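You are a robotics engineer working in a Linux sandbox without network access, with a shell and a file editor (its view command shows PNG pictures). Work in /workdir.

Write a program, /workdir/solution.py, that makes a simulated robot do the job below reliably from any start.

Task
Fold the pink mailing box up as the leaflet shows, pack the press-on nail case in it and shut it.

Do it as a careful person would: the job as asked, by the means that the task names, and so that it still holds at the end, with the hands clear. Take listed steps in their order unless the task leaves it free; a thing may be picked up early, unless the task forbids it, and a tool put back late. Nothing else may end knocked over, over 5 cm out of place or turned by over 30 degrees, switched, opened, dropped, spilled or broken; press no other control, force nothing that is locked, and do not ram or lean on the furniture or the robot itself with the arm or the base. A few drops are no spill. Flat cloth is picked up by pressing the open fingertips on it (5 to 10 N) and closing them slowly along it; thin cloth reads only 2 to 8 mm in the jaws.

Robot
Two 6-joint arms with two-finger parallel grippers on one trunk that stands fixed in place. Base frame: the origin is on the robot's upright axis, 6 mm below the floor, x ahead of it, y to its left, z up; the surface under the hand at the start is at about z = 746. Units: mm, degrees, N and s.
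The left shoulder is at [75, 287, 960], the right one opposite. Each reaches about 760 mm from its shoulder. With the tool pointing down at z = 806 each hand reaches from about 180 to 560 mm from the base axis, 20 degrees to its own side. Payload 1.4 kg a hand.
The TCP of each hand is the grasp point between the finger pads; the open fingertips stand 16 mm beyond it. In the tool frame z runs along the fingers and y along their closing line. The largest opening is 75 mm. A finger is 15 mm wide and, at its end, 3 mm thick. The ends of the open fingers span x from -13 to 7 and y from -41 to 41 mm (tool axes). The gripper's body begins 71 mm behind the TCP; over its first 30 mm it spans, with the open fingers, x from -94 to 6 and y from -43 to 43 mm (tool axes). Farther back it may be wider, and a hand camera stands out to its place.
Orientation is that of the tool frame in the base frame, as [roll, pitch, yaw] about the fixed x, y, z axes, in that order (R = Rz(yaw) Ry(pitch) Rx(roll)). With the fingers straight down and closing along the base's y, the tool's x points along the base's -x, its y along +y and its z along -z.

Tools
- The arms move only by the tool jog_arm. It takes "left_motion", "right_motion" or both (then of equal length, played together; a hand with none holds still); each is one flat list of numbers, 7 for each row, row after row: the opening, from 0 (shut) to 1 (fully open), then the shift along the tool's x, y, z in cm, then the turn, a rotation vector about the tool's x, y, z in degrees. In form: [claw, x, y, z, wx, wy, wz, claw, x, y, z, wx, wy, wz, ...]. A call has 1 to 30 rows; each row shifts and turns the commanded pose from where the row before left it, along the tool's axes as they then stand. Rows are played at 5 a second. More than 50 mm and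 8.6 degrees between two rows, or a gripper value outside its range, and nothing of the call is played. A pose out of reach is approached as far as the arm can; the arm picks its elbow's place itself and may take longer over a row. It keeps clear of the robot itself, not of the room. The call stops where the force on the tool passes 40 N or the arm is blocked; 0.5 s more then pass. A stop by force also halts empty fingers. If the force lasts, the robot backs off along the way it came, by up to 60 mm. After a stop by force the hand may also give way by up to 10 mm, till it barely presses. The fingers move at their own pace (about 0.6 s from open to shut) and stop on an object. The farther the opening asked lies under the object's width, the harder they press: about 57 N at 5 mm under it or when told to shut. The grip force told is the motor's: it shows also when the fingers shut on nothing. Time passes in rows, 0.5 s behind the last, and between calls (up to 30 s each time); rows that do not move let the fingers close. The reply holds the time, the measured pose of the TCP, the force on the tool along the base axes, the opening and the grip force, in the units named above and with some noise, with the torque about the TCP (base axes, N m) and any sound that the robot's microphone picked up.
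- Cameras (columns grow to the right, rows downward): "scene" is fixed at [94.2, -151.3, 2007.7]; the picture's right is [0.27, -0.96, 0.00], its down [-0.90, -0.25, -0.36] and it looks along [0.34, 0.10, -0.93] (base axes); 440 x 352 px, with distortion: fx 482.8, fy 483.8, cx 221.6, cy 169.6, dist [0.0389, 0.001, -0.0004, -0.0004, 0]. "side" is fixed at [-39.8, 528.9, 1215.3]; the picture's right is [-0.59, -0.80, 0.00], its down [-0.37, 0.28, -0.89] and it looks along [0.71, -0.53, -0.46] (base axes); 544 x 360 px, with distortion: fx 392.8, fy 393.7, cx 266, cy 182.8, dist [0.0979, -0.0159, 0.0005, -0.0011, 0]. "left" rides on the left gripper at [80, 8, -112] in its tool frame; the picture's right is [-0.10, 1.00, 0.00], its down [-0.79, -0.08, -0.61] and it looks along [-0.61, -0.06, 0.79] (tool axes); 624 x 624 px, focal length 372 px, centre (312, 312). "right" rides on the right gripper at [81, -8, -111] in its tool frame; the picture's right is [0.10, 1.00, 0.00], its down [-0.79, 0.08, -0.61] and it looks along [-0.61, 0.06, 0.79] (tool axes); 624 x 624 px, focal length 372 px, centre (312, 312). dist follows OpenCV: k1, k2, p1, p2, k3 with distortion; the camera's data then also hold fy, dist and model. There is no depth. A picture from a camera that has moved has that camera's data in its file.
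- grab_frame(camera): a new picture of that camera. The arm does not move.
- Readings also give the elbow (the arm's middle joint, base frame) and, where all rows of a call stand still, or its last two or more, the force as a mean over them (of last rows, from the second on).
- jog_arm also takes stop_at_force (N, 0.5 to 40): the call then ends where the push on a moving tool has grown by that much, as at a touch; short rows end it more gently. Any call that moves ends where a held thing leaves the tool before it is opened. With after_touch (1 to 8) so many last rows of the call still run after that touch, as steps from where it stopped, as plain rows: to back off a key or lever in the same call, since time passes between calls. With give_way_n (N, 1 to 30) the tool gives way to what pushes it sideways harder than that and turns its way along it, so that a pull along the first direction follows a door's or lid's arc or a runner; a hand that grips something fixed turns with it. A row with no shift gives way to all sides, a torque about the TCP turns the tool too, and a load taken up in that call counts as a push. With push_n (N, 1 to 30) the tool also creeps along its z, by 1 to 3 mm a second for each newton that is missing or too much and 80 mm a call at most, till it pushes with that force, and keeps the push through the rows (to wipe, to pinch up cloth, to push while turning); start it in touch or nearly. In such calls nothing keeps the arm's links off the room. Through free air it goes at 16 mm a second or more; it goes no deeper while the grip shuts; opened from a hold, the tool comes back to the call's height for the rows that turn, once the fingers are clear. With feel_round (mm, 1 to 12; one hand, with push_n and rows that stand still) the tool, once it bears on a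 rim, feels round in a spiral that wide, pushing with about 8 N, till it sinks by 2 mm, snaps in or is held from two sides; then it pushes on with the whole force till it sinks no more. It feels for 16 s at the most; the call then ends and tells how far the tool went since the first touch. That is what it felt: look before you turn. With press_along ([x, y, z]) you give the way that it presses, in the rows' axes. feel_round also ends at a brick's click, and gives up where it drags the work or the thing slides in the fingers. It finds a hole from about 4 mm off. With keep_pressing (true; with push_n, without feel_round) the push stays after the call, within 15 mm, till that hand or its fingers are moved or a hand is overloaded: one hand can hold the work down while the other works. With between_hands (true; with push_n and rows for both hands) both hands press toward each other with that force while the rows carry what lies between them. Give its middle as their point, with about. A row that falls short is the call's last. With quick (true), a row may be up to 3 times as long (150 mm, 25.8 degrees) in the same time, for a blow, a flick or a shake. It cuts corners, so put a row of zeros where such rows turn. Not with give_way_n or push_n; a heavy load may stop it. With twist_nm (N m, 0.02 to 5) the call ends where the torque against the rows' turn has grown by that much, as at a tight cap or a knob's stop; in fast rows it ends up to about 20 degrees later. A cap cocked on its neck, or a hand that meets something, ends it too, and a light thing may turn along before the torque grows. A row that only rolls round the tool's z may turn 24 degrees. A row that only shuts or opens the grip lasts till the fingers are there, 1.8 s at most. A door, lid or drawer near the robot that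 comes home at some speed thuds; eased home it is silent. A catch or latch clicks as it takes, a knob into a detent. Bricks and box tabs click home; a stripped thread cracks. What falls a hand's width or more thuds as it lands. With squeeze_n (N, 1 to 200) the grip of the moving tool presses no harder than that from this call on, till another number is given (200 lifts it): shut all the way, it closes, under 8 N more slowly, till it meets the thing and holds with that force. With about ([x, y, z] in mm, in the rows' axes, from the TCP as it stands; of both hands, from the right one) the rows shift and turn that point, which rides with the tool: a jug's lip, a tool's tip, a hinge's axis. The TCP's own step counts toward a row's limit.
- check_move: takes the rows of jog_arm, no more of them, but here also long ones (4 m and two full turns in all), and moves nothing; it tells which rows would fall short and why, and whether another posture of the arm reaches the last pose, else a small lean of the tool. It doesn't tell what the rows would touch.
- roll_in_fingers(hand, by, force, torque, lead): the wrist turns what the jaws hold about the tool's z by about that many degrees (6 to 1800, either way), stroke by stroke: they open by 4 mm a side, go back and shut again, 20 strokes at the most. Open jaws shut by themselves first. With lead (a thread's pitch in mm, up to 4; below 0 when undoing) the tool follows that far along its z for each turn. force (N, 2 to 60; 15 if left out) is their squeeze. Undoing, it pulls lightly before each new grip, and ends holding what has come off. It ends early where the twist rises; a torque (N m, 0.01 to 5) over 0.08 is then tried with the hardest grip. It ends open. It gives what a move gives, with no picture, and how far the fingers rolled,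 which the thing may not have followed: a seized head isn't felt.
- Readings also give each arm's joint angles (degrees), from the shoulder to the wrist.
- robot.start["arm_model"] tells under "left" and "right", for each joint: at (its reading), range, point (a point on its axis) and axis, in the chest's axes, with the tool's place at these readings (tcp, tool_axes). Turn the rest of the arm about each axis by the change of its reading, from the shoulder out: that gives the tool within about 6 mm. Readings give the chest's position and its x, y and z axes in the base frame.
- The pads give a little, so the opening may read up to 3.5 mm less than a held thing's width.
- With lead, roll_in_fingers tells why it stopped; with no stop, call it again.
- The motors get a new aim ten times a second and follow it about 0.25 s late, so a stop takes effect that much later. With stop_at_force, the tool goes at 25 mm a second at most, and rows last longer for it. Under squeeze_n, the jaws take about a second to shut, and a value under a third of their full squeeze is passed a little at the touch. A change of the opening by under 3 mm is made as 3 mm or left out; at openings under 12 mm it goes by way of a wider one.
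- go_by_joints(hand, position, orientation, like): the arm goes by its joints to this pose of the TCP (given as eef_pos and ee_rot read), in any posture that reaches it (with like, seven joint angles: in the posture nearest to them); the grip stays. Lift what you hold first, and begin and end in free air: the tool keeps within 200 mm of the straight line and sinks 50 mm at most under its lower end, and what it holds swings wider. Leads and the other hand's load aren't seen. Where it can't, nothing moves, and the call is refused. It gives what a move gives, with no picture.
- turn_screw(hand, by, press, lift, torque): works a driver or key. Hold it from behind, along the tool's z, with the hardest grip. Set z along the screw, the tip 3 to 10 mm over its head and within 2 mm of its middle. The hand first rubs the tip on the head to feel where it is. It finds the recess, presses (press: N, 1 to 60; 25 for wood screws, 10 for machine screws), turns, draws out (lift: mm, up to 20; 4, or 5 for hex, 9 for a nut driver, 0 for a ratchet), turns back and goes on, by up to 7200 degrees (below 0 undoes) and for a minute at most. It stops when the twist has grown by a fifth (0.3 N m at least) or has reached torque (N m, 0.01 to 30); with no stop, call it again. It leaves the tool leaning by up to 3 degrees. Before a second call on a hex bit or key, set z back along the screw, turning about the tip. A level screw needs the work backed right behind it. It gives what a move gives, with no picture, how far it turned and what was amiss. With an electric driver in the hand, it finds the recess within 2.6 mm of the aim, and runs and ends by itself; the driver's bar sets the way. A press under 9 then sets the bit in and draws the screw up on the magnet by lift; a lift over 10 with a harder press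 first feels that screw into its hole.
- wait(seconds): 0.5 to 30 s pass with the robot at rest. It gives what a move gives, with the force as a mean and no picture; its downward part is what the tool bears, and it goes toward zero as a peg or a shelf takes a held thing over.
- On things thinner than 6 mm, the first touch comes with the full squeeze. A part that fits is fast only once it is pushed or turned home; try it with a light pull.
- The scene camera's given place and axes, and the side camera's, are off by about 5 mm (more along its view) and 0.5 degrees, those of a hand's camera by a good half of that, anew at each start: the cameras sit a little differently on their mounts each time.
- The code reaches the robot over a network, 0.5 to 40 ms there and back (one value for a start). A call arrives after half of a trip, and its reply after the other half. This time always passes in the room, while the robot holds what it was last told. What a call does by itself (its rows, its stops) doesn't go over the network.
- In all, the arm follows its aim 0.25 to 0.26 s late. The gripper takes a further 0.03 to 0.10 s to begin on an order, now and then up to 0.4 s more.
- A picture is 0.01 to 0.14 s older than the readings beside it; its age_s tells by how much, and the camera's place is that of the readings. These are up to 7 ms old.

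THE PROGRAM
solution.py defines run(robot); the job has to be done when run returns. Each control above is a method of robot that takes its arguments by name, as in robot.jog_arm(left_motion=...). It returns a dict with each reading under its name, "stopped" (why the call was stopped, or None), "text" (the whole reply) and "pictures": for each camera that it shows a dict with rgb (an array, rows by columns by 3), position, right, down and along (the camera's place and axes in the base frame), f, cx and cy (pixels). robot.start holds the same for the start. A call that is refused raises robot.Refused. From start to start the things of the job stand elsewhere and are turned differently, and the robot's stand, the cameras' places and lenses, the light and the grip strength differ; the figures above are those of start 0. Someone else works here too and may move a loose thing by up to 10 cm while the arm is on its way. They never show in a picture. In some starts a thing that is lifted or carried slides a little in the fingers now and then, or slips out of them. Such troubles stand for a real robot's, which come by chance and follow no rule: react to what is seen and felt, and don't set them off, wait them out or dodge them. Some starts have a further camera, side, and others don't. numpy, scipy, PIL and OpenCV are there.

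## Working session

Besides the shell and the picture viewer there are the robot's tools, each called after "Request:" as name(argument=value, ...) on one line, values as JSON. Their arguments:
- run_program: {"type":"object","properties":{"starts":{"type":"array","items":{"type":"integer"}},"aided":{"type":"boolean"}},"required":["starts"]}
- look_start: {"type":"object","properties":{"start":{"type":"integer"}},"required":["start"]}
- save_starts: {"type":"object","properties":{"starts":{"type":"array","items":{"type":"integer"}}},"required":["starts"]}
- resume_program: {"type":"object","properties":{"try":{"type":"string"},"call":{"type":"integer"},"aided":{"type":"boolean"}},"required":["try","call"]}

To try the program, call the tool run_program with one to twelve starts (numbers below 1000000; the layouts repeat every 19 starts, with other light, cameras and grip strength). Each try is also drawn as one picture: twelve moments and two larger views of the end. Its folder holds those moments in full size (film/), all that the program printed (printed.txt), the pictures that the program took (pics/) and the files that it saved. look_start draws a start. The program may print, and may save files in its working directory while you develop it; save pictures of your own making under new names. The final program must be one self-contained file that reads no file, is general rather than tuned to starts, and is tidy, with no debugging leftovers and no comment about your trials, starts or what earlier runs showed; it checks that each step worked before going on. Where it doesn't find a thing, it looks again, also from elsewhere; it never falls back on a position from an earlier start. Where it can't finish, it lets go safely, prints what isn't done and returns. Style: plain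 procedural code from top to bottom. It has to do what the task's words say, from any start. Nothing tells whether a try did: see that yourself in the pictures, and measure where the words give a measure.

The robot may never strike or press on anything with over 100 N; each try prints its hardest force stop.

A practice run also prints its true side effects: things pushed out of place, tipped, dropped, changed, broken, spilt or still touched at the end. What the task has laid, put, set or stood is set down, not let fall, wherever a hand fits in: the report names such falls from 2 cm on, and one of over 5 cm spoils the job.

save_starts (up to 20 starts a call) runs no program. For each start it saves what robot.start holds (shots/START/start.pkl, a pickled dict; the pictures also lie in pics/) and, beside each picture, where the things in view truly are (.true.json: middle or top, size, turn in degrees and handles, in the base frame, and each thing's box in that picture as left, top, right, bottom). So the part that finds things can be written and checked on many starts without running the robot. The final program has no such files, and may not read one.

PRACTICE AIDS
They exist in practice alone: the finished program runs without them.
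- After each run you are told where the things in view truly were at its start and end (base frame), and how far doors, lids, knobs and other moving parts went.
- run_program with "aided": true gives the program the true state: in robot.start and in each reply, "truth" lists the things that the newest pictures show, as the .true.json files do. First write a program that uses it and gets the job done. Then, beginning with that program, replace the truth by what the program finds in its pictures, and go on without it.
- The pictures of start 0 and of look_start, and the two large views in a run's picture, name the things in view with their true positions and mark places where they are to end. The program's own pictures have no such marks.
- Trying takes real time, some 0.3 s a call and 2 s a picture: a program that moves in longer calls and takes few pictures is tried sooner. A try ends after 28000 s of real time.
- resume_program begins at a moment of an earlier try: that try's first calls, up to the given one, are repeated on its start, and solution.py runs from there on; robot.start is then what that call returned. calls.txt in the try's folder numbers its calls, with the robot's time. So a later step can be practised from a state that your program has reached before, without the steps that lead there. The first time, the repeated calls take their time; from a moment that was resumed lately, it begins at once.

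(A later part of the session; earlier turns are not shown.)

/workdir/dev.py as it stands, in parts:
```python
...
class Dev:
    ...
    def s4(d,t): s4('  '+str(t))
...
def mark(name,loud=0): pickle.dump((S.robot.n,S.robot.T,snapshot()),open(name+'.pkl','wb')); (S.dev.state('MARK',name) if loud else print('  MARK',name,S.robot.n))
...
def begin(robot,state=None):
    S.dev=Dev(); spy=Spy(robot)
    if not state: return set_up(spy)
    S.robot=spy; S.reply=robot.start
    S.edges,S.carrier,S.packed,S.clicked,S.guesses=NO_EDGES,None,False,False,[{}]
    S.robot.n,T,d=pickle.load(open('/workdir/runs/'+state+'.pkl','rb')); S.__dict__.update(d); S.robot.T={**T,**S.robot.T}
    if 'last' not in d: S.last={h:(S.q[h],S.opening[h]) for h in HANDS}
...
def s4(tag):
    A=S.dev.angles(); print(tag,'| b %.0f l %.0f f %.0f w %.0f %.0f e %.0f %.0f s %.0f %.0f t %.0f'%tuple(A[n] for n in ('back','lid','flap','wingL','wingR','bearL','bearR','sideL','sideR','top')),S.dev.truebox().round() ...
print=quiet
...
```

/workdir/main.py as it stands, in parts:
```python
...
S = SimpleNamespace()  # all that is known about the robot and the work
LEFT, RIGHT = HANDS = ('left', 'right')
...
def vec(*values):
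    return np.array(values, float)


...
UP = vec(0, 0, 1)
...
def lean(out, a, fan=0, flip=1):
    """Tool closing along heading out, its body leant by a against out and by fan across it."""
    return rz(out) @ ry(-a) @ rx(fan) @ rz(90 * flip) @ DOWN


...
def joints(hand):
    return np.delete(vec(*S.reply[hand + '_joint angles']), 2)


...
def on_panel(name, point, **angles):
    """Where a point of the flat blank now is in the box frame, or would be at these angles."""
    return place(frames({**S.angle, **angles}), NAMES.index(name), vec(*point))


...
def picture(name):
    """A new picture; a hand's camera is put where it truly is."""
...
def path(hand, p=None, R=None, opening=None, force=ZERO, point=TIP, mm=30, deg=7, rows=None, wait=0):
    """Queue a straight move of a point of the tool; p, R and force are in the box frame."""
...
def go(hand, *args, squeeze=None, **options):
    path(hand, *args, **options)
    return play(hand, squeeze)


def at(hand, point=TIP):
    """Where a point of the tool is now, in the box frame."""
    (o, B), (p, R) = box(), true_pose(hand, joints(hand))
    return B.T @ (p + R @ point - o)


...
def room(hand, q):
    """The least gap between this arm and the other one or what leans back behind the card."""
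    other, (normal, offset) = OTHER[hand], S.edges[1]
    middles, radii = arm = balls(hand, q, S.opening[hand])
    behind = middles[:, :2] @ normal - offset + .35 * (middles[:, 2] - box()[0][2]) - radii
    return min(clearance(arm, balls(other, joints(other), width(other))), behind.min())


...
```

```bash
cd /workdir && cat src/c_find.py src/f_fold.py
```

```text
# ---------------------------------------------------------------- searching the table

WORKSPACE = vec(480, 30), 480  # middle and half width of the part of the table that the hands get to
HOME = vec(410, 50, 15)  # x, y and yaw of the box at which both hands reach all its parts
CASE = vec(112, 54, 22)
NO_EDGES = (vec(1, 0), 0), (vec(-1, 0), -700)


def top_view(cam, height, middle, half, mm):
    """A level grid (columns along x, rows along y) with its colours and where it is in view."""
    steps = np.arange(-half, half + .1, mm)
    P = np.stack(np.meshgrid(middle[0] + steps, middle[1] + steps, box()[0][2] + height), -1)[:, :, 0]
    uv = project(cam, P)
    seen = ((uv > 2) & (uv < vec(*cam['rgb'].shape[1::-1]) - 2)).all(-1) & (norm(P[..., :2]) < 860)
    seen &= sample(covered(cam, hand_hulls(LEFT) + hand_hulls(RIGHT), 3), uv) == 0
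    return P, sample(log_colours(cam), uv), seen


def panel_hulls(F):
    return [place(F, k, np.array([(*corner, CARD / 2) for corner in PANELS[name][3]])) for k, name in enumerate(NAMES)]


def find_box(cam):
    """Lay the card's silhouette, as it is folded now, on the pink in a picture taken from afar."""
    P, colours, seen = top_view(cam, 0, *WORKSPACE, 4)
    if seen.sum() < 1000:
        return False
    pink = colours @ PINK - np.percentile(log_colours(cam) @ PINK, 70)
    card = np.float32((np.interp(pink, (0, .2, .55, .75), (0, 1, 1, 0)) - .5) * seen)
    sight, found = box()[0] - cam['position'], []
    for yaw in S.x[BOX][3] + (np.arange(-180, 180, 2) if S.angle['front'] < 45 else np.arange(-70, 71, 2)):
        shape = np.zeros((151, 151), np.float32)
        for hull in panel_hulls(frames(S.angle, ZERO, rz(yaw))):
            flat = (hull - hull[:, 2:] * sight / sight[2])[:, :2]
            cv2.fillPoly(shape, [np.rint(2 * flat + 600).astype(np.int32)], 1, shift=3)
        _, score, _, (u, v) = cv2.minMaxLoc(cv2.filter2D(card, -1, shape / shape.sum(), borderType=cv2.BORDER_CONSTANT))
        found.append((score, *P[v, u, :2], yaw))
    score, x, y, yaw = max(found)
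    S.dev.score = score  #dev
    if score < .1:
        return False
    S.x[BOX] = x, y, S.x[BOX][2], yaw
    loosen(15, 3)
    return True


def find_case(cam, middle, half, floor=0):
    """Middle and heading of the case: a band of nails, far pinker than the pale card beside it."""
    P, colours, seen = top_view(cam, floor + 13, middle, half, 2)
    layers, size = np.dstack([(colours @ PINK).clip(-.3, 1.2), colours @ WARM, seen]), len(P)

    def best_at(yaw):
        turn = cv2.getRotationMatrix2D((size // 2, size // 2), float(yaw), 1)
        pink, warm, shown = cv2.split(cv2.blur(cv2.warpAffine(layers, turn, (size, size)), (15, 7)))

        def part(layer, x, y):
            return np.roll(layer, (-y // 2, -x // 2), (0, 1))

        band = {x: (part(pink, x, 2) + part(pink, x, 10)) / 2 + part(shown, x, 6) - 1 for x in (-32, 0, 32)}
        contrasts = [band[x] - part(pink, x, y) for x in band for y in (-14, 26)]
        contrasts += [band[x] - part(pink, 2 * x, 6) for x in (-32, 32)]
        contrasts += [(part(warm, x, -36) - part(warm, x, -16) + .2).clip(None, .6) for x in (-36, 36)]
        _, score, _, uv = cv2.minMaxLoc(np.minimum(2 * np.min(contrasts, 0), .3) + np.mean(contrasts, 0))
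        return (score, *(P[0, 0, :2] + 2 * cv2.invertAffineTransform(turn) @ [*uv, 1]), yaw)

    rough = max(map(best_at, range(0, 360, 10)))[-1]
    score, *pose = max(map(best_at, range(rough - 6, rough + 7)))
    S.dev.score = score  #dev
    return vec(*pose) if score > .6 else None


def find_edges(cam):
    """The table's front edge and the foot of what stands behind the card, as (inward normal, offset)."""
    P, colours, seen = top_view(cam, 0, HOME[:2], 420, 4)
    card = panel_hulls(frames(S.angle, *box()))
    corners = np.concatenate(card)[:, :2]
    seen &= sample(covered(cam, card, 7), project(cam, P)) == 0
    seen &= (P[..., 0] > TRUNK_X + 50) & (cv2.erode(colours[..., 0], np.ones((5, 5))) > np.median(colours[seen][:, 0]) - .7)
    slopes = np.stack(np.gradient(np.dstack([colours @ WARM, colours @ PINK, colours.mean(-1)]), axis=(1, 0)), -1)[seen]
    slopes = slopes / np.maximum(norm(slopes), .08)[..., None]

    def sharpest(headings, strength, inside):
        found = []
        for heading in headings:
            normal = vec(cos(heading), sin(heading))
            start = (inside @ normal).min() + 20
            row = ((start - P[seen][:, :2] @ normal) / 4).astype(int).clip(0, 90)
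            sums = np.array([np.convolve(np.bincount(row, s, 91)[1:-1], (-1, -1, 0, 1, 2, 1, 0, -1, -1), 'same')
                             for s in (slopes @ normal).T])
            step = strength(sums.T)
            found.append((step.max(), heading, start - 4 * step.argmax() - 6))
        _, heading, offset = max(found)
        return heading, (vec(cos(heading), sin(heading)), offset)

    heading, back = sharpest(range(115, 246), lambda sums: sums[:, 0], corners)
    nearest = HOME[:2] + back[0] * (400 + back[1] - HOME[:2] @ back[0])
    return sharpest(range(heading - 202, heading - 157), norm, np.r_[corners, [nearest]])[1], back


# ---------------------------------------------------------------- folding

# Panels that are raised from the table: a point on the crease, heading of the free edge, width
FLAPS = {'sideL': ((-86.5, 0), 180, 43), 'sideR': ((86.5, 0), 0, 43), 'inner': ((0, -119), -90, 41),
         'wingL': ((-82, 190), 180, 34), 'wingR': ((82, 190), 0, 34), 'flap': ((0, 240), 90, 35)}
FANS = (0, 10, -10, 20, -20, 30, -30)
PIN = vec(0, 0, -22)  # the force that holds the card on the table


def springback(angle):
    """Where a crease comes to rest after it was bent this far."""
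    return max(0, .6 * angle - 9)


def fold_ways(name):
    p, out, _ = FLAPS[name]
    return [(hand, (fan, flip), abs(fan) / 6, [(vec(*p, CARD), lean(out, a, fan, flip)) for a in (-4, 20, 42)])
            for hand in HANDS for fan in FANS for flip in (1, -1)]


def fold(name, goal, most):
    """Bend a flap, by at most `most`, until it stands at `goal` by itself.

    One fingertip pins the card inside the crease; the other takes the flap's edge and rocks up with it.
    """
    hand, (fan, flip) = lone_way(fold_ways(name))
    p, out, span = FLAPS[name]
    crease, outward = vec(*p, CARD), vec(cos(out), sin(out), 0)
    upright = lean(out, 0, fan, flip)

    def tool(a):
        return lean(out, a, fan, flip)

    def toe(opening):
        return vec(-6 * np.sign(upright[2, 0]) * bool(fan), -np.sign(upright[:, 1] @ outward) * opening / 2, 16)

    def pin(inside, opening):
        path(hand, crease - inside * outward + 50 * UP, upright, opening, point=toe(opening), wait=2)
        path(hand, crease - inside * outward + 2 * UP, point=toe(opening), mm=12, wait=2)
        go(hand, crease - inside * outward - UP, force=PIN, point=toe(opening), rows=3)
        return at(hand, toe(width(hand)))

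    def rock(a, expected, opening, squeeze=None, wait=0):
        p = vec(*pinned[:2], at(hand, toe(width(hand)))[2])
        go(hand, p, tool(a), opening, PIN, toe(expected), deg=3, wait=wait, squeeze=squeeze)
        S.dev.add('%.0f/%.0f' % (S.dev.angles()[name], width(hand)))  #dev
        return width(hand)

    def outer_load():
        lever = read_pose(hand)[1] @ toe(width(hand)) / 1000
        torque = S.reply[hand + '_torque'] - np.cross(lever, S.reply[hand + '_wrist_force'])
        return torque @ box()[1] @ np.cross(outward, UP) * 1000 / width(hand)

    hover(hand, crease + 55 * UP, upright, 75)
    margin = 2
    for _ in range(8):
        angle = S.angle[name]
        S.dev.flush('  %s %s fan%d est %.0f true %.0f' % (name, hand[0], fan, angle, S.dev.angles()[name]))  #dev
        if angle >= goal:
            break
        S.guesses = [{name: guess} for guess in np.linspace(angle, springback(105 if angle < 35 else most), 3)]
        if angle < 35:  # pinch the flap from crease to edge and rock it up
            gap, a = span * cos(angle) + 1, 0
            pinned = pin(margin, gap + 8)
            S.dev.add(str((at(hand, toe(width(hand))) - crease) @ np.c_[outward, UP]))  #dev
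            while angle < 8 and a > -8 and outer_load() < 4:
                a -= 1 if a else 2
                rock(a, width(hand), None)
            S.dev.add('L%.0f' % outer_load())  #dev
            gripped = rock(a, rock(a, gap, 0, 7, 3), 0, 14, 3)
            margin = np.clip(margin + .6 * (gap - 1 - gripped), -1, 5)
            if rock(15, gripped - 1, 0) > gap - 11:
                rock(42, width(hand) - 2, 0)
            go(hand, at(hand, toe(width(hand))), None, span + 13, -3 * UP, toe(span + 13), rows=3, wait=2)
        else:  # pin farther in and close the fingers, which lays the flap over
            inside = min(span + 10 if most > 165 else 36, 69 - span * cos(angle))
            pinned = pin(inside, 75)
            gap = inside + span * cos(angle)
            for a in (-1, 8, 16, 24, 35):
                gap = rock(a, gap - 4, inside * cos(a) - 3, 8, 3 if a < 0 else 1)
            radius = min(span - 6, inside * sin(35) + 2)
            for bend in [b for b in (135, 150, 163) if b < most - 5] + [most]:
                reach = vec(inside + radius * cos(bend) + 1.5 * sin(bend), radius * sin(bend) - 1.5 * cos(bend) - 1.5)
                rock(min(35, atan2(reach[1], reach[0])), norm(reach), norm(reach) - 2, 11, 2)
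            go(hand, at(hand, toe(width(hand))), tool(30), 75, -4 * UP, toe(75), rows=6, wait=1)
        path(hand, at(hand) + 35 * UP)
        go(hand, crease + 55 * UP, upright, 75)
        loosen(5, 2)
        need(look(hand), 'the box is not where it was')
    return S.angle[name] >= goal


def longest_way(ways, stations):
    """The hand and choice that follow a thing through most of these poses, and through how many."""
    scores = np.minimum.accumulate(rate(ways, *map(np.array, zip(*map(frame_of, stations)))), 1)
    best = ((scores > -2).sum(1) + scores.clip(-2).mean(1) / 20 + scores[:, 0] / 1000).argmax()
    return *ways[best][:2], (scores[best] > -2).sum()


def handle_ways():
    """Pinches on the raised flaps, by which the box can be drawn along."""
    ways = []
    for name, ((x, y), out, _) in FLAPS.items():
        if S.angle[name] > 35 and name != 'inner':
            p = on_panel(name, (x + 17 * cos(out), y + 17 * sin(out), CARD / 2))
            for a in (S.angle[name] - 88, max(0, S.angle[name] - 88)):
                cost = (a + 88 - S.angle[name]) / 5 + 5 * (y > 0)
                ways += [(hand, (p, R), cost + abs(fan) / 6, [(p, R)]) for hand in HANDS for fan in FANS
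                         for flip in (1, -1) for R in [lean(out, a, fan, flip)]]
    return ways


def raise_handle():
    """Fold up the flap that is best reached where the blank lies; a side, if it can be."""
    name = max(('sideL', 'sideR', 'flap', 'wingL', 'wingR'),
               key=lambda name: rate(fold_ways(name), *box()).max() - {'s': 0, 'f': 9, 'w': 15}[name[0]])
    return fold(name, 40, 150)


def bring_box(pose, support, extent=OUTLINE):
    """Slide the box to where the next step is best done."""
    goal = fitted(pose, support, extent)
    for _ in range(6):
        start = S.x[BOX][[0, 1, 3]]
        turn = wrap(goal[2] - start[2])
        if abs(turn) < 5 and norm((goal - start)[:2]) < 15:
            return
        a, b = (pose + rz(pose[2]) @ MIDDLE for pose in (start, vec(*goal[:2], start[2] + turn)))
        middles = np.linspace(a, b, int(max(abs(turn) / 4, norm((b - a)[:2]) / 12)) + 2)[1:-1]
        stations = [start, *(fitted(m - rz(m[2]) @ MIDDLE, [(0, 0), (0, 170)], OUTLINE) for m in middles), goal]
        ways = handle_ways()
        need(ways, 'no flap stands up')
        hand, (p, R), count = longest_way(ways, stations)
        need(count > 1, 'the box is out of reach')
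        park(OTHER[hand])
        hover(hand, p + 55 * UP, R, 50)
        if norm(S.x[BOX][:2] - start[:2]) > 25:
            continue
        path(hand, p, mm=14)
        go(hand, opening=0, wait=4, squeeze=25)
        S.dev.add('w%.1f' % width(hand))  #dev
        for station in stations[1:count]:
            S.x[BOX][[0, 1, 3]] = station
            path(hand, p, R, rows=1)
        go(hand, p, R, wait=2)
        go(hand, opening=50, wait=2)
        go(hand, p + 55 * UP)
        loosen(5, 2 + abs(turn) / 30)
        need(look(hand), 'the box is not where it was')
        S.dev.flush('  drew %s %d/%d %s' % (hand[0], count, len(stations), p)); S.dev.state('   to', goal)  #dev
    raise Balked('the box does not slide')


def stick_ways(hand, points, yaws):
    return [(hand, stick(yaw, tilt), .3 * i + abs(tilt - 21) / 5, [(vec(*p), stick(yaw, tilt)) for p in points])
            for i, yaw in enumerate(yaws) for tilt in (21, 30)]


def hold(hand, p, R, opening):
    """Press the fingertips on the card and keep them there."""
    hover(hand, p + 55 * UP, R, opening)
    path(hand, p + UP, mm=12, wait=1)
    go(hand, p - UP, force=PIN, rows=3)
    go(hand, at(hand), force=PIN, rows=1)


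def hold_ways(end):
    return stick_ways(LEFT if end > 0 else RIGHT, [(0, end * 95, CARD)], [end * yaw for yaw in (90, 120, 150, 180)])


def ear(side, end):
    return ('bear' if end > 0 else 'fear') + ('R' if side > 0 else 'L')


# The sweeping fingertip's way round the back right corner: x, y, turn of the tool, opening, push, rows
SWEEP = ((126, 101, 35, 0, (0, 0), 4), (102, 101, 35, 0, (0, 0), 2), (76, 100, 35, 0, (1.5, 0), 3),
         (71, 95, 32, 14, (1.5, 1), 1), (67, 89, 26, 28, (1, 1.5), 1), (65, 82, 19, 42, (.5, 2), 1),
         (64, 75, 12, 56, (0, 2), 1), (63, 62, 0, 60, (0, 2), 2), (62, 45, 0, 60, (-1, 2), 3),
         (62, 45, 0, 51, (-1, 2), 1), (62, 44, 0, 42, (0, 0), 1))


def ear_ways(side, end):
    ways = stick_ways(LEFT if end > 0 else RIGHT, [(side * 84, end * 38, 22)], [end * yaw for yaw in (90, 80, 100, 110)])
    for _, R, _, poses in ways:
        poses += [(vec(side * x, end * 101, 21), rz(35 * side * end) @ R) for x in (126, 76)]
    return ways


def fold_ear(side, end):
    """Sweep an ear round its crease with one finger, then pinch it flat against its side."""
    name = ear(side, end)
    hand, R = best_way(ear_ways(side, end))

    def toe(opening):
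        return vec(0, -side * np.sign(R[0, 1]) * opening / 2, 16)

    corner = vec(side, end, 1)
    hover(hand, corner * [126, 101, 70], rz(35 * side * end) @ R, 0)
    S.guesses = [{name: guess} for guess in (0, 25, 50, 70, 90)]
    for x, y, turn, opening, push, rows in SWEEP:
        path(hand, corner * [x, y, 21], rz(turn * side * end) @ R, opening, -corner * [*push, 0], toe(opening), rows=rows)
    for opening in (34, 26, 18, 10):
        path(hand, vec(side * (88 - opening / 2), end * 36, 22), None, opening, rows=1)
    go(hand, opening=0, wait=3, squeeze=25)
    S.dev.add('max %.0f side %.0f w %.0f' % (S.dev.angles()[name], S.dev.angles()['side' + name[-1]], width(hand)))  #dev
    for opening in (16, 28, 40, 52):
        path(hand, vec(side * 88, end * 38, 22), None, opening, rows=1)
    path(hand, vec(side * 88, end * 42, 85), mm=12)
    go(hand, vec(side * 30, end * 55, 95))
    loosen(1.5, .7)
    need(look(hand), 'the box is not where it was')
    S.dev.flush('  %s est %.0f true %.0f' % (name, S.angle[name], S.dev.angles()[name]))  #dev


def fold_ears(end):
    """Fold in the two back ears (end 1) or front ears (end -1), while a hand holds the other end down."""
    holder, R = lone_way(hold_ways(-end))
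    hold(holder, vec(0, -end * 95, CARD), R, 75)
    for side in (-1, 1):
        if S.angle[ear(side, end)] < 83:
            fold_ear(side, end)
    park(OTHER[holder])
    park(holder)
    return min(S.angle[ear(side, end)] for side in (-1, 1)) >= 83


DOUBLED = dict(front=90, top=90, inner=90, sideL=89, sideR=89, fearL=90, fearR=90)
SPRUNG = dict(front=50, top=25, inner=65, sideL=66, sideR=66, fearL=90, fearR=90)


def fold_front():
    """Raise the front wall, turn it in over the ears and press its tabs home."""
    x, outer_toe = -48, vec(6, 0, 16)

    def brace(opening):
        return outer_toe - [0, opening / 2, 0]

    def toe(opening):
        return outer_toe + [0, opening / 2, 0]

    def tool(a):
        return lean(-90, a, 25)

    # The left hand pins the floor with one finger; its other finger waits outside the right side.
    park(RIGHT)
    hover(LEFT, vec(39, 20, 70), lean(0, 2, -30, -1), 75, brace(75))
    path(LEFT, vec(39, 20, 5), point=brace(75), mm=12, wait=1)
    go(LEFT, vec(39, 20, 2), point=brace(75), force=.9 * PIN, rows=3)

    # The right hand goes under the raised inner wall and lifts the front wall by it.
    hover(RIGHT, vec(x, -180, 40), tool(-45), 0)
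    S.guesses = [{name: S.angle[name] for name in DOUBLED}, SPRUNG, {**SPRUNG, 'top': 0, 'inner': 40}, DOUBLED]
    path(RIGHT, vec(x, -175, 4), point=toe(0))
    path(RIGHT, vec(x, -140, 4), point=toe(0), mm=8)
    for f in np.linspace(0, 102, 22)[1:]:
        r, a, opening = (np.interp(f, (0, 30, 60, 100), v) for v in ((71, 63, 60, 62), (-45, -42, -32, -20), (0, 0, 20, 52)))
        path(RIGHT, vec(x, -69 - r * cos(f), 1.5 + r * sin(f)), tool(a), opening, point=toe(opening), rows=1)
    play(RIGHT)
    S.dev.s2('arc')  #dev

    # With the right side set upright, its ear stops the wall, and the inner wall is pressed over.
    go(LEFT, at(LEFT, brace(75)), None, 49, .9 * PIN, brace(52), rows=3, wait=3, squeeze=10)
    for y, z, force in ((-54, 65, (0, 2, -2)), (-44, 65, (0, 3, -2)), (-38, 58, (0, 3, -5))):
        path(RIGHT, vec(x, y, z), force=vec(*force), point=toe(52), rows=2)
    play(RIGHT)
    for force in np.linspace(10, 14, 12):
        z = at(RIGHT, toe(52))[2]
        S.dev.s2('over %.0f' % z)  #dev
        if z < 34:
            break
        go(RIGHT, vec(x, -38, z), force=vec(0, 1, -force), point=toe(52), rows=2, wait=15)
    need(z < 34, 'the inner wall does not go over the ears')
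    path(RIGHT, vec(x, -44, 22), tool(-14), 44, -9 * UP, toe(44), rows=4, wait=2)
    go(RIGHT, vec(x, -48, 13), tool(-8), 30, vec(0, -1, -5), toe(30), rows=4, wait=2, squeeze=15)
    go(RIGHT, vec(x, -63, 10), tool(-4), 0, rows=3, wait=6, squeeze=40)
    S.dev.s2('pinch')  #dev
    go(LEFT, at(LEFT), opening=70, rows=3, wait=2, squeeze=30)
    go(LEFT, at(LEFT) + [10, 35, 70])
    go(RIGHT, at(RIGHT), tool(0), 0, -2 * UP, rows=2, wait=5, squeeze=60)
    S.dev.s2('pinch')  #dev
    need(5 < width(RIGHT) < 20, 'the front wall is not doubled')
    S.angle.update(DOUBLED, top=57, inner=121)
    S.guesses = [{}]
    loosen(4, 1.5)
    S.dev.mark('pinched')  #dev
    return press_tabs_home()


def press_tabs_home():
    """While the right hand keeps the wall doubled, the left fingertips bear on its inner top edge."""
    def bear(force, wait=3):
        go(LEFT, vec(62, -61, at(LEFT)[2]), force=-force * UP, rows=3, wait=wait)
        S.dev.s2('press %s' % at(LEFT).round(), LEFT)  #dev
        need(at(LEFT)[2] > 22, 'the fingers have missed the front wall')

    look(LEFT)
    travel(LEFT, vec(62, -61, 80), rx(-12) @ ry(4) @ stick(-120, 0), 18)
    S.guesses, S.clicked = [DOUBLED, SPRUNG], False
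    go(LEFT, vec(62, -61, 50), mm=10)
    bear(8)
    for force in (20, 24, 27, 28):
        bear(force)
        for opening in (13, 0):  # eased, the tabs sink to the floor; pinched, they slide to their slots
            if not S.clicked:
                go(RIGHT, opening=opening, wait=5, squeeze=force - 8)
                S.dev.s2('  pinch')  #dev
        if S.clicked:
            break
    go(RIGHT, opening=30, wait=4, squeeze=30)
    bear(28, 10)
    path(LEFT, at(LEFT), rows=5)
    go(LEFT, vec(65, -10, 100))
    park(LEFT)
    go(RIGHT, at(RIGHT) + 65 * UP, opening=40, mm=15)
    loosen(4, 1.5)
    hover(RIGHT, vec(20, -50, 100), lean(-90, 0, 25), 75)
    return S.clicked and S.angle['front'] > 82
```

```bash
cd /workdir && cat src/g_case.py src/h_lid.py src/z_run.py dev.py solution.py build.sh
```

```text
# ---------------------------------------------------------------- the case

GRIP = vec(0, 0, 8)  # where the fingertips go, in the case's frame


def note_case(case):
    """Keep the case's pose, and leave it out of the looks at the box."""
    p = seen_from_box(case, ZERO)[0]
    S.case, S.packed = case, abs(p[0]) < 45 and abs(p[1]) < 45 and S.angle['front'] > 80
    origin, axes = frame_of(case)
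    S.cargo = [origin + block((-.5, .5), (-.5, .5), (0, 1)) * (CASE + 4) @ axes.T]


def locate_case():
    for cam in pictures_of_table():
        case = find_case(cam, *WORKSPACE)
        if case is not None:
            return note_case(case)
    raise Balked('the case is nowhere to be seen')


def hover_over_case(hand, p, R, opening):
    """Go to a pose in the case's frame, till a look from there shows the case where it is expected."""
    park(OTHER[hand])
    for move in (travel, go, go, go):
        move(hand, *seen_from_box(S.case, p, R), opening)
        case = find_case(picture(hand), S.case[:2], 190)
        need(case is not None, 'the case is not where it was')
        case[2] = S.case[2] + wrap(case[2] - S.case[2], 180)
        shift = case - S.case
        note_case(case)
        print('  case', hand[0], '%.2f' % S.dev.score, shift, S.dev.case_error())  #dev
        if norm(shift) < 15:
            return
        need(posture(hand, *seen_from_box(case, p, R))[1] > 0, 'the case has moved out of reach')
    raise Balked('the case does not keep still')


def grip_ways():
    return [(hand, R, abs(fan) / 8 + abs(a) / 2, [(GRIP, R), (GRIP + 55 * UP, R)]) for hand in HANDS
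            for fan in range(-40, 41, 10) for a in (0, 6, -6) for flip in (1, -1) for R in [lean(90, a, fan, flip)]]


def shift_case(keep_clear, reach):
    """Slide the case away from these points, and if asked into reach.  False if it lies well as it is."""
    spots = frame_of(S.case)[0] + block(range(-200, 201, 10), range(-200, 201, 10), [0])
    offsets = np.abs((keep_clear - spots[:, None]) @ rz(S.case[2]))[..., :2] - CASE[:2] / 2
    lack = (25 - offsets.max(-1).min(-1)).clip(0)
    for normal, offset in S.edges:
        lack += (min(offset + 80, S.case[:2] @ normal) - spots[:, :2] @ normal).clip(0)
    if reach:
        lack += (5 - rate(grip_ways(), spots, rz(S.case[2])).max(0)).clip(0)
    if lack[len(spots) // 2] < 4:
        return False
    spot = spots[(10 * cv2.blur(lack.reshape(41, 41), (3, 3)).ravel() + norm(spots[:, :2] - S.case[:2])).argmin()]

    def stations():
        return np.linspace(S.case, [*spot[:2], S.case[2]], int(norm(spot[:2] - S.case[:2]) / 12) + 2)

    ways = [(hand, (p, R), tilt / 10, [(p, R)]) for hand in HANDS for p in block((-28, 0, 28), [0], CASE[2:])
            for yaw in range(0, 360, 15) for tilt in (22, 35, 45) for R in [stick(yaw, tilt)]]
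    hand, (p, R), count = longest_way(ways, stations())
    print('  shift case', S.case, spot, hand, count, p)  #dev
    need(count > 1, 'the case is out of reach')
    hover_over_case(hand, p + 40 * UP, R, 14)
    poses = [seen_from_box(station, p, R) for station in stations()[:count]]
    path(hand, poses[0][0] + 2 * UP, poses[0][1], mm=12)
    for pose in 2 * poses[:1] + poses + 2 * poses[-1:]:
        path(hand, *pose, force=-4 * UP, rows=1)
    path(hand, rows=2, wait=1)
    go(hand, poses[-1][0] + 50 * UP)
    locate_case()
    return True


def clear_the_table():
    """Get the case out of the way of the blank and of the hands that fold it."""
    locate_case()
    start = S.x[BOX][[0, 1, 3]]
    start[2] = HOME[2] + wrap(start[2] - HOME[2])
    blank = np.c_[SAMPLES[::8, 1:3], np.zeros(len(SAMPLES[::8]))] - MIDDLE
    middles = np.linspace(start + rz(start[2]) @ MIDDLE, HOME + rz(HOME[2]) @ MIDDLE, 12)
    swept = [frame_of(pose)[0] + blank @ rz(pose[2]).T for pose in middles]
    hands = frame_of(HOME)[0] + block((-110, -60, -10), (-180, -230), [0]) @ rz(HOME[2]).T
    return not all(shift_case(np.concatenate(swept + [hands]), False) for _ in range(2))


def pack_case():
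    """Take the case across its width and set it down in the middle of the box."""
    locate_case()
    if S.packed:
        return True
    card = place(frames(S.angle, *box()), SAMPLES[::5, 0].astype(int), np.c_[SAMPLES[::5, 1:3], np.zeros(len(SAMPLES[::5]))])
    need(not all(shift_case(card, True) for _ in range(3)), 'the case cannot be brought into reach')
    ways, (o, B) = grip_ways(), box()
    inside = np.array([rate(ways, o, B @ rz(turn)) for turn in (0, 180)])
    best = np.minimum(rate(ways, *frame_of(S.case)), inside.max(0) + 3).argmax()
    hand, R = ways[best][:2]
    grip = GRIP + R @ [0, 0, 6] * [1, 1, 0]
    hover_over_case(hand, grip + 32 * UP, R, 75)
    p, turn = seen_from_box(S.case, grip)[0], rz(180 * inside[:, best].argmax())
    path(hand, *seen_from_box(S.case, grip + 24 * UP, R))
    path(hand, p, mm=10, wait=1)
    go(hand, opening=0, wait=5, squeeze=20)
    need(abs(width(hand) - CASE[1]) < 6, 'the case is not in the fingers')
    S.cargo, S.carrier, goal = [], hand, turn @ grip + CARD * UP
    path(hand, p + 58 * UP, mm=20)
    path(hand, goal + 55 * UP, turn @ R, mm=25)
    path(hand, goal, mm=10)
    go(hand, goal, force=-3 * UP, rows=2, wait=1)
    need(at(hand)[2] < goal[2] + 10, 'the case does not go down into the box')
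    S.carrier = None
    path(hand, opening=72, rows=2, wait=3)
    go(hand, goal + 70 * UP, mm=20)
    loosen(3, 1)
    locate_case()
    return S.packed


# ---------------------------------------------------------------- the lid

def lift_lid():
    """Lift the lid by a wing till a finger fits under it."""
    def grip(a):
        return on_panel('wingR', (100, 195, CARD / 2), back=a, wingR=90), stick(90, 25 - .9 * a)

    p, R = grip(S.angle['back'])
    hover(LEFT, p + 55 * UP, R, 44)
    path(LEFT, p, mm=14)
    go(LEFT, opening=0, wait=2, squeeze=15)
    for a in np.linspace(S.angle['back'], 50, 12):
        path(LEFT, *grip(a), rows=1)
    play(LEFT)
    S.dev.s4('lifted')  #dev
    go(LEFT, opening=44, wait=2, squeeze=30)
    go(LEFT, at(LEFT) + 50 * UP, R)
    S.guesses = [dict(back=a, lid=0) for a in (0, 12, 24)]
    need(look(LEFT), 'the box is not where it was')
    S.dev.s4('let go')  #dev


# ---------------------------------------------------------------- the job

def set_up(robot):
    S.robot, S.reply = robot, robot.start
    S.x = np.r_[ARM_MEAN, ARM_MEAN, HOME[:2], 740, HOME[2]]
    S.cov = np.diag(np.r_[ARM_SPREAD, ARM_SPREAD, 0, 0, 8, 0] ** 2)
    S.angle, S.guesses = dict.fromkeys(NAMES[1:], 0.), [{}]
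    S.shifts, S.opening = {hand: [] for hand in HANDS}, dict.fromkeys(HANDS, 75)
    S.aim, S.last, S.q, S.heading, S.force = {}, {}, {}, {}, {}
    S.edges, S.height, S.cargo, S.carrier, S.packed, S.clicked = NO_EDGES, 120, [], None, False, False
    reset_aims()
    drop_moves()


def let_go():
    """Ease off, open the fingers and take both hands away."""
    S.queue = []
    for hand in sorted(HANDS, key=lambda hand: norm(S.force[hand])) * 2:
        try:
            if S.carrier == hand and width(hand) > 20:
                go(hand, at(hand) * [1, 1, 0] + GRIP, mm=10)
            S.carrier = None if S.carrier == hand else S.carrier
            if at(hand)[2] < 70:
                go(hand, at(hand), opening=min(75, width(hand) + 25), rows=4, wait=2, squeeze=30)
            park(hand)
        except Balked as trouble:
            print('While letting go:', trouble)


def attempt(title, place, step, *args):
    """Do a step with the box at its place.  If it fails, let go, find the box again and do it anew."""
    for count in range(4):
        try:
            if count and step is not locate_box:
                need(locate_box(), 'the box is nowhere to be seen')
            if place:
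                bring_box(*place)
            need(step(*args), 'it does not look done')
            return
        except Balked as trouble:
            print(f'Trouble with {title}: {trouble}')
            S.dev.state('  trouble')  #dev
            S.dev.troubles += 1  #dev
            if S.dev.troubles > S.dev.patience: raise SystemError('stop')  #dev
            let_go()
    raise Balked(title)


def steps():
    """Title, place (pose, points that bear load, points that need room), function and its arguments."""
    tray = HOME, [(-86, 0), (-30, -95)]
    inner = HOME, [(-15, -125)]
    lid = HOME + [0, -50, 0], [(-40, -40)], [(130, 220), (70, 360)]
    return [('finding the blank', None, locate_box),
            ('the left hand\'s survey', None, survey, LEFT),
            ('the right hand\'s survey', None, survey, RIGHT),
            ('making room', None, clear_the_table),
            ('the first side', None, raise_handle),
            ('the left side', tray, fold, 'sideL', 64, 150),
            ('the right side', tray, fold, 'sideR', 64, 150),
            ('the back ears', tray, fold_ears, 1),
            ('the front ears', tray, fold_ears, -1),
            ('the inner wall\'s crease', inner, fold, 'inner', 28, 110),
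            ('the front wall', tray, fold_front),
            ('the left wing', lid, fold, 'wingL', 88, 178),
            ('the right wing', lid, fold, 'wingR', 88, 178),
            ('the lid\'s flap', lid, fold, 'flap', 88, 178),
            ('packing the case', lid, pack_case)]
import os,sys,pickle,numpy as np,cv2
os.system('sh /workdir/build.sh') if 0 else None
import main
from main import *
np.set_printoptions(precision=1,suppress=True,linewidth=200)
TRUE={'front':'front wall','top':'wall top','inner':'inner wall','back':'back wall','lid':'lid','flap':'lid flap'}
for n,w in (('L','left'),('R','right')): TRUE.update({'side'+n:w+' side','fear'+n:w+' front ear','bear'+n:w+' back ear','wing'+n:w+' lid wing'})
class Spy:
    def __init__(s,robot): s.r=robot; s.n=0; s.T={}; s.log=[]; s.Refused=robot.Refused; s.start=robot.start; s.note(robot.start)
    def note(s,r):
        for t in r.get('truth',[]): s.T[t['name'].replace('pink mailing box ','')]=t
    def __getattr__(s,k):
        def call(**kw):
            s.n+=1; r=getattr(s.r,k)(**kw); s.note(r)
            if k!='grab_frame': s.log.append({'n':s.n,**{k:v for k,v in r.items() if k!='pictures'}})
            for key in r:
                if 'sound' in key or 'hear' in key or 'micro' in key: print('  SOUND',s.n,key,r[key])
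            return r
        return call
class Dev:
    s=''; verbose=0; keep=1; troubles=0; patience=3
    def s2(d,t,h=RIGHT): s2('  '+t,h)
    def s4(d,t): s4('  '+str(t))
    def case_error(d):
        c=S.robot.T.get('press-on nail case')
        return np.r_[S.case[:2]-c['centre'][:2],wrap(S.case[2]-c['yaw'],180)] if c else ''
    def angles(d): return {n:S.robot.T[t]['now'] if t in S.robot.T else 0 for n,t in TRUE.items()}
    def truebox(d):
        T=S.robot.T
        if not T: return np.zeros(4)
        p=vec(*T['back wall']['pivot'])-T['front wall']['pivot']; return np.r_[vec(*T['pink mailing box']['centre'])-1.5*UP,atan2(p[1],p[0])-90]
    def add(d,t): d.s+=' '+t
    def flush(d,t): print(t,d.s); d.s=''
    def state(d,*tag):
        print(*tag,'#%d'%S.robot.n,d.truebox().round(),'est',(S.x[BOX]-d.truebox()).round(),' '.join('%s=%.0f(%.0f)'%(n,a,S.angle[n]) for n,a in d.angles().items() if max(abs(a),abs(S.angle[n]))>2.5))
    def looked(d,hand,cam,hidden,f):
        im=cam['rgb'][...,::-1].copy(); n=S.robot.n
        if d.keep: pickle.dump(dict(hand=hand,cam={k:v for k,v in cam.items() if k!='rgb'},true=d.angles(),S=snapshot(),reply={k:v for k,v in S.reply.items() if k!='pictures'}),open('look%03d.pkl'%n,'wb'))
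        if f:
            o,B=box()
            for u in expected_edges(cam,frames({**S.angle,**f.angles},o+f.x[:3],rotation(f.x[3:6])@B),hidden)[2]: cv2.circle(im,tuple(((u-.5)*4).round().astype(int)),4,(0,255,0),-1,cv2.LINE_AA,2)
        cv2.imwrite('look%03d.jpg'%n,im[::-1,::-1] if hand in HANDS else im)
        if not f: print('  look',n,'none')
        elif d.verbose or f.share<.62 or f.count<45: print('  look',n,hand[0],'%.2f %d'%(f.share,f.count),f.x[:6])
def snapshot(): return {k:v for k,v in S.__dict__.items() if k not in('robot','reply','dev')}
def mark(name,loud=0): pickle.dump((S.robot.n,S.robot.T,snapshot()),open(name+'.pkl','wb')); (S.dev.state('MARK',name) if loud else print('  MARK',name,S.robot.n))
def save(): pickle.dump(S.robot.log,open('log.pkl','wb')); open('dev.txt','w').write('\n'.join(LOG)+'\n')
Dev.mark=staticmethod(mark)
def begin(robot,state=None):
    S.dev=Dev(); spy=Spy(robot)
    if not state: return set_up(spy)
    S.robot=spy; S.reply=robot.start
    S.edges,S.carrier,S.packed,S.clicked,S.guesses=NO_EDGES,None,False,False,[{}]
    S.robot.n,T,d=pickle.load(open('/workdir/runs/'+state+'.pkl','rb')); S.__dict__.update(d); S.robot.T={**T,**S.robot.T}
    if 'last' not in d: S.last={h:(S.q[h],S.opening[h]) for h in HANDS}
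def todo(a=0,b=99,patience=3):
    import traceback
    S.dev.patience=patience
    try:
        for i,st in enumerate(main.steps()):
            if a<=i<b: attempt(*st); mark('s%d'%i); S.dev.state('  done',st[0])
    except Exception as e:
        if not isinstance(e,SystemError): loud(traceback.format_exc()[-700:])
    save()
import builtins
LOG=[]
def loud(*a): builtins.print(*a); LOG.append(' '.join(map(str,a)))
def quiet(*a):
    t=' '.join(map(str,a)); LOG.append(t)
    if not t.startswith('  '): builtins.print(t[:200])
main.print=quiet
def s2(tag,hand=RIGHT):
    A=S.dev.angles(); print(tag,'w%.0f'%width(hand),'F',S.force[hand].dot(box()[1]).round(),'| %.0f %.0f %.0f | s %.0f %.0f e %.0f %.0f'%tuple(A[n] for n in ('front','top','inner','sideL','sideR','fearL','fearR')),S.dev.truebox()[[0,1,3]].round())
def s4(tag):
    A=S.dev.angles(); print(tag,'| b %.0f l %.0f f %.0f w %.0f %.0f e %.0f %.0f s %.0f %.0f t %.0f'%tuple(A[n] for n in ('back','lid','flap','wingL','wingR','bearL','bearR','sideL','sideR','top')),S.dev.truebox().round())
print=quiet

_play=main.play
def trace(names,every=2,hands=HANDS,zmax=60):
    def play(hand,squeeze=None):
        Q=S.queue
        if hand not in hands or min(S_z(hand,q) for q,_ in Q)>zmax: return _play(hand,squeeze)
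        for i in range(0,len(Q),every):
            S.queue=Q[i:i+every]; _play(hand,squeeze); A=S.dev.angles()
            print('    ',S.robot.n,hand[0],at(hand).round(),'w%.0f'%width(hand),' '.join('%.0f'%A[n] for n in names),'F',(box()[1].T@S.reply[hand+'_wrist_force']).round())
    main.play=play if names else _play
def S_z(hand,q):
    p,R=true_pose(hand,q); return (p+R@TIP-box()[0])[2]
def guard(f):
    def run(robot):
        import traceback
        try: f(robot)
        except Exception: loud(traceback.format_exc()[-500:])
        save()
    return run
import sys; sys.path.insert(0,'/workdir')
from dev import *
@guard
def run(robot):
    begin(robot,'067_start9/s13'); todo(14); S.dev.verbose=1
    R=lean(-90,-35,10,1); p=vec(0,-8,25)
    hover(RIGHT,p+55*UP,R,0); path(RIGHT,p+UP,mm=12,wait=1); go(RIGHT,p,force=-14*UP,rows=3)
    lift_lid(); mark('lifted',1)
    def pose(t): return on_panel('lid',(0,212,-4),back=min(t,90),lid=max(0,t-90)), lean(90,np.interp(t,(60,170),(-48,-15)),-10,-1)
    S.height=150
    travel(LEFT,vec(0,285,40),pose(0)[1],0)
    go(LEFT,vec(0,255,15)); go(LEFT,vec(0,210,15),mm=15); s4('under'); mark('under')
    for t in range(10,131,10):
        go(LEFT,*pose(t),rows=2); s4('%d %s r%.0f'%(t,(at(LEFT)-pose(t)[0]).round(),room(LEFT,joints(LEFT))))
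    mark('t130'); picture('scene'); picture('right')
cat /workdir/src/[a-z]_*.py > /workdir/main.py
```

```bash
cd /workdir && cat v.py v2.py lg6.py pl2.py t9.py; ls runs | tail -8; ls runs/069_start9; nproc; free -g
```

```text
import sys,glob,cv2,numpy as np
run,n=sys.argv[1],int(sys.argv[2]); skip=int(sys.argv[3]) if len(sys.argv)>3 else 0
f=sorted(glob.glob('runs/%s/pics/*.png'%run)); f=f[len(f)-n-skip:len(f)-skip]; ims=[]
for x in f:
    im=cv2.imread(x)
    if 'left' in x or 'right' in x: im=im[::-1,::-1][124:]
    ims.append(cv2.resize(im,(im.shape[1]*400//im.shape[0],400)))
print([x.split('/')[-1] for x in f])
c=2 if n in(2,4) else 3
ims=[cv2.resize(i,(500,400)) for i in ims]; ims+=[ims[0]*0]*(-len(ims)%c)
cv2.imwrite('tmp/a.png',np.vstack([np.hstack(ims[i:i+c]) for i in range(0,len(ims),c)]))
import sys,glob,cv2,numpy as np
run=sys.argv[1]; ims=[]
for a in sys.argv[2:]:
    if a.isdigit(): im=cv2.imread('runs/%s/look%03d.jpg'%(run,int(a)))[124:]
    else:
        x=sorted(glob.glob('runs/%s/pics/*.png'%run))[int(a)]; im=cv2.imread(x)
        if 'left' in x or 'right' in x: im=im[::-1,::-1][124:]
    ims.append(cv2.resize(im,(im.shape[1]*420//im.shape[0],420)))
cv2.imwrite('tmp/a.png',np.hstack(ims))
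import pickle,sys,numpy as np
from dev import *
run,mk,a,b=sys.argv[1],sys.argv[2],int(sys.argv[3]),int(sys.argv[4])
names=sys.argv[5:]
S.__dict__.update(pickle.load(open('runs/%s.pkl'%mk,'rb'))[2])
Lg=pickle.load(open('runs/%s/log.pkl'%run,'rb')); T={}
S.dev=Dev(); S.robot=SimpleNamespace(T=T)
for r in Lg:
    T.update({t['name'].replace('pink mailing box ',''):t for t in r.get('truth',[])})
    if not a<=r['n']<=b: continue
    S.reply=r; B=box()[1]
    loud(r['n'],*['%s %s w%.0f F%s'%(h[0],at(h).round(),width(h),(B.T@r[h+'_wrist_force']).round()) for h in HANDS if at(h)[2]<140],S.dev.truebox()[[0,1,3]].round(),' '.join('%.0f'%T[TRUE[n]]['now'] for n in names if TRUE[n] in T),(r['stopped'] or '')[:60])
import pickle,itertools
from dev import *
def load(m):
    S.__dict__.update(pickle.load(open('runs/%s.pkl'%m,'rb'))[2])
def Q(h,p,R,w=0,point=TIP,force=ZERO):
    o,B=box(); q,m=solve(h,o+B@(vec(*p)-R@point),B@R); return balls(h,q,w),m,q
from dev import *
L={0:(484,27,38),1:(491,52,46),2:(470,251,53),3:(477,88,48),4:(437,188,89),5:(499,-32,17),6:(379,116,-142),7:(517,9,48),8:(404,152,61),9:(426,-8,30),10:(484,-33,30),11:(525,154,16),12:(442,228,76),13:(491,120,30),14:(461,160,53),15:(448,145,174),16:(347,76,40),17:(476,105,59),18:(474,229,64)}
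S.x = np.r_[ARM_MEAN, ARM_MEAN, HOME[:2], 740, HOME[2]]
if __name__=='__main__':
  for k,(x,y,a) in L.items():
    s=''
    for n in FLAPS:
        w=fold_ways(n); r=rate(w,vec(x,y,740),rz(a)); s+=' %s %s%3.0f'%(n,w[r.argmax()][0][0],r.max())
    loud(k,s)
062_start9
063_start9
064_start9
065_start9
066_start9
067_start9
068_start9
069_start9
calls.txt
dev.txt
film
film.png
lifted.pkl
log.pkl
look416.jpg
look416.pkl
look421.jpg
look421.pkl
look434.jpg
look434.pkl
look445.jpg
look445.pkl
look448.jpg
look448.pkl
look453.jpg
look453.pkl
pics
printed.txt
s14.pkl
solution.py
t130.pkl
under.pkl
2
               total        used        free      shared  buff/cache   available
Mem:               3           0           3           0           0           3
Swap:              0           0           0
```

```bash
cd /workdir && tail -30 runs/069_start9/dev.txt; python3 v.py 069_start9 2; ls runs/069_start9/film
```

```text
  case r 0.99 [-5.9  6.7  2. ] [-1.1 -2.7  2. ]
  stop 429 stopped in row 6 (right hand): the held thing left the tool; the commanded pose is now the measured one
Trouble with packing the case: right hand, stopped in row 6 (right hand): the held thing left the tool; the commanded pose is now the measured one
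  trouble #429 [410.   4. 730.  16.] est [ 1. -2.  2.  0.] front=89(90) top=84(90) inner=95(90) flap=95(95) sideL=92(92) fearL=90(90) bearL=94(94) wingL=95(96) sideR=89(88) fearR=90(90) bearR=93(92) wingR=97(97)
  case r 1.00 [-5.1  8.8  3. ] [ 0.4 -1.   3. ]
  MARK s14 443
  done packing the case #443 [409.   4. 730.  16.] est [3. 0. 2. 0.] front=89(90) top=84(90) inner=95(90) flap=95(96) sideL=92(94) fearL=90(90) bearL=94(92) wingL=95(97) sideR=89(90) fearR=90(89) bearR=93(93) wingR=97(98)
  look 445 r 0.89 315 [ 0.7  1.7 -0.3  0.   0.   0. ]
  look 448 l 0.95 241 [-0.4 -2.9 -0.2  0.1 -0.1 -0.1]
  unreachable 449 l -1
  lifted | b 41 l 6 f 95 w 95 90 e 94 93 s 92 89 t 84 [409.   4. 730.  16.]
  look 453 l 0.98 199 [ 0.9 -0.2  0.7 -0.1  0.1  0.1]
  let go | b 9 l -2 f 95 w 95 89 e 94 93 s 92 89 t 84 [409.   4. 730.  16.]
MARK lifted #453 [409.   4. 730.  16.] est [4. 0. 2. 0.] front=89(90) top=84(90) inner=95(90) back=9(9) flap=95(98) sideL=92(93) fearL=90(90) bearL=94(94) wingL=95(96) sideR=89(91) fearR=90(89) bearR=93(94) wingR=89(93)
under | b 8 l -5 f 95 w 95 89 e 94 93 s 92 89 t 84 [410.   4. 730.  16.]
  MARK under 456
10 [ -3.  18. -13.] r105 | b 9 l -4 f 95 w 95 89 e 94 93 s 92 89 t 84 [410.   4. 730.  16.]
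20 [-5. 12. -9.] r118 | b 18 l 1 f 95 w 95 89 e 94 93 s 92 89 t 84 [410.   4. 730.  16.]
30 [ 1.  5. -2.] r125 | b 18 l 5 f 95 w 95 89 e 94 93 s 92 89 t 84 [410.   4. 730.  16.]
40 [-0.  2. -1.] r137 | b 34 l 8 f 95 w 95 89 e 94 93 s 92 89 t 84 [410.   4. 730.  16.]
50 [ 0.  4. -2.] r148 | b 40 l 10 f 95 w 95 89 e 94 93 s 92 89 t 84 [410.   4. 730.  16.]
60 [-1.  5. -3.] r159 | b 48 l 10 f 95 w 95 89 e 94 93 s 92 89 t 84 [410.   4. 730.  16.]
70 [-1.  5. -2.] r144 | b 59 l 10 f 95 w 95 89 e 94 93 s 92 89 t 84 [410.   4. 730.  16.]
80 [ 1.  4. -4.] r120 | b 69 l 10 f 95 w 95 89 e 94 93 s 92 89 t 84 [410.   4. 730.  16.]
90 [ 0.  4. -4.] r96 | b 79 l 10 f 95 w 95 89 e 94 93 s 92 89 t 84 [410.   4. 730.  16.]
100 [-0.  4. -4.] r79 | b 86 l 10 f 95 w 95 89 e 94 93 s 92 89 t 84 [410.   4. 730.  16.]
110 [-1.  6. -4.] r63 | b 91 l 13 f 95 w 95 89 e 94 93 s 92 89 t 84 [410.   4. 730.  16.]
120 [ 1.  6. -4.] r46 | b 91 l 23 f 95 w 95 89 e 94 93 s 92 89 t 84 [410.   4. 730.  16.]
130 [ 1.  6. -2.] r30 | b 91 l 34 f 95 w 95 89 e 94 93 s 92 89 t 84 [410.   4. 730.  16.]
  MARK t130 469
['527_scene.png', '528_right.png']
00_513s.png
01_540s.png
02_601s.png
03_633s.png
04_667s.png
05_743s.png
06_787s.png
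07_818s.png
08_825s.png
09_846s.png
10_894s.png
11_894s.png
```

View /workdir/runs/069_start9/film.png

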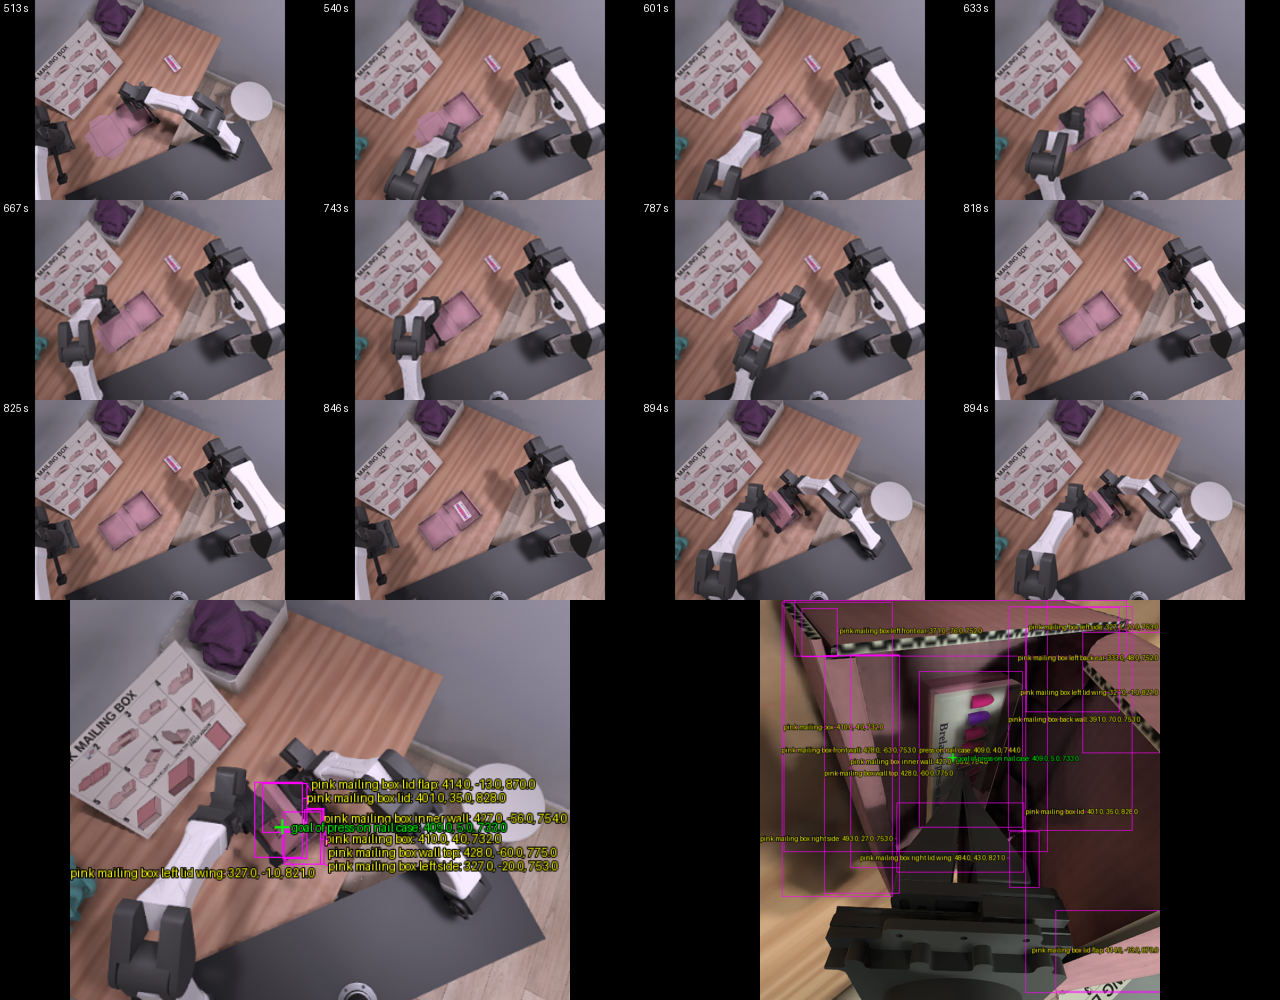

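```bash
cd /workdir && cat > solution.py <<'EOF'
import sys; sys.path.insert(0,'/workdir')
from dev import *
@guard
def run(robot):
    begin(robot,'069_start9/t130'); S.dev.verbose=1; s4('start'); print('  ',at(LEFT),at(RIGHT))
    def pose(t): return on_panel('lid',(0,212,-4),back=min(t,90),lid=max(0,t-90)), lean(90,np.interp(t,(60,170),(-48,-15)),-10,-1)
    path(RIGHT,vec(0,-8,28),rows=2); path(RIGHT,vec(0,-45,62),mm=12); go(RIGHT,vec(0,-130,90),opening=75); s4('out')
    mark('out')
    for t in range(135,186,5):
        go(LEFT,*pose(t),rows=2); s4('%d %s r%.0f'%(t,(at(LEFT)-pose(t)[0]).round(),room(LEFT,joints(LEFT))))
        if t in (160,175): picture('right')
    mark('t185')
    for f in (4,8,12):
        go(LEFT,at(LEFT),force=-f*UP,rows=3,wait=2); s4('F%d %s'%(f,at(LEFT).round()))
    picture('right')
    go(LEFT,at(LEFT),rows=3); s4('eased'); go(LEFT,at(LEFT)+60*UP,mm=8); s4('off'); go(LEFT,wait=10); s4('later');picture('right')
EOF
```

```text
(no output)
```

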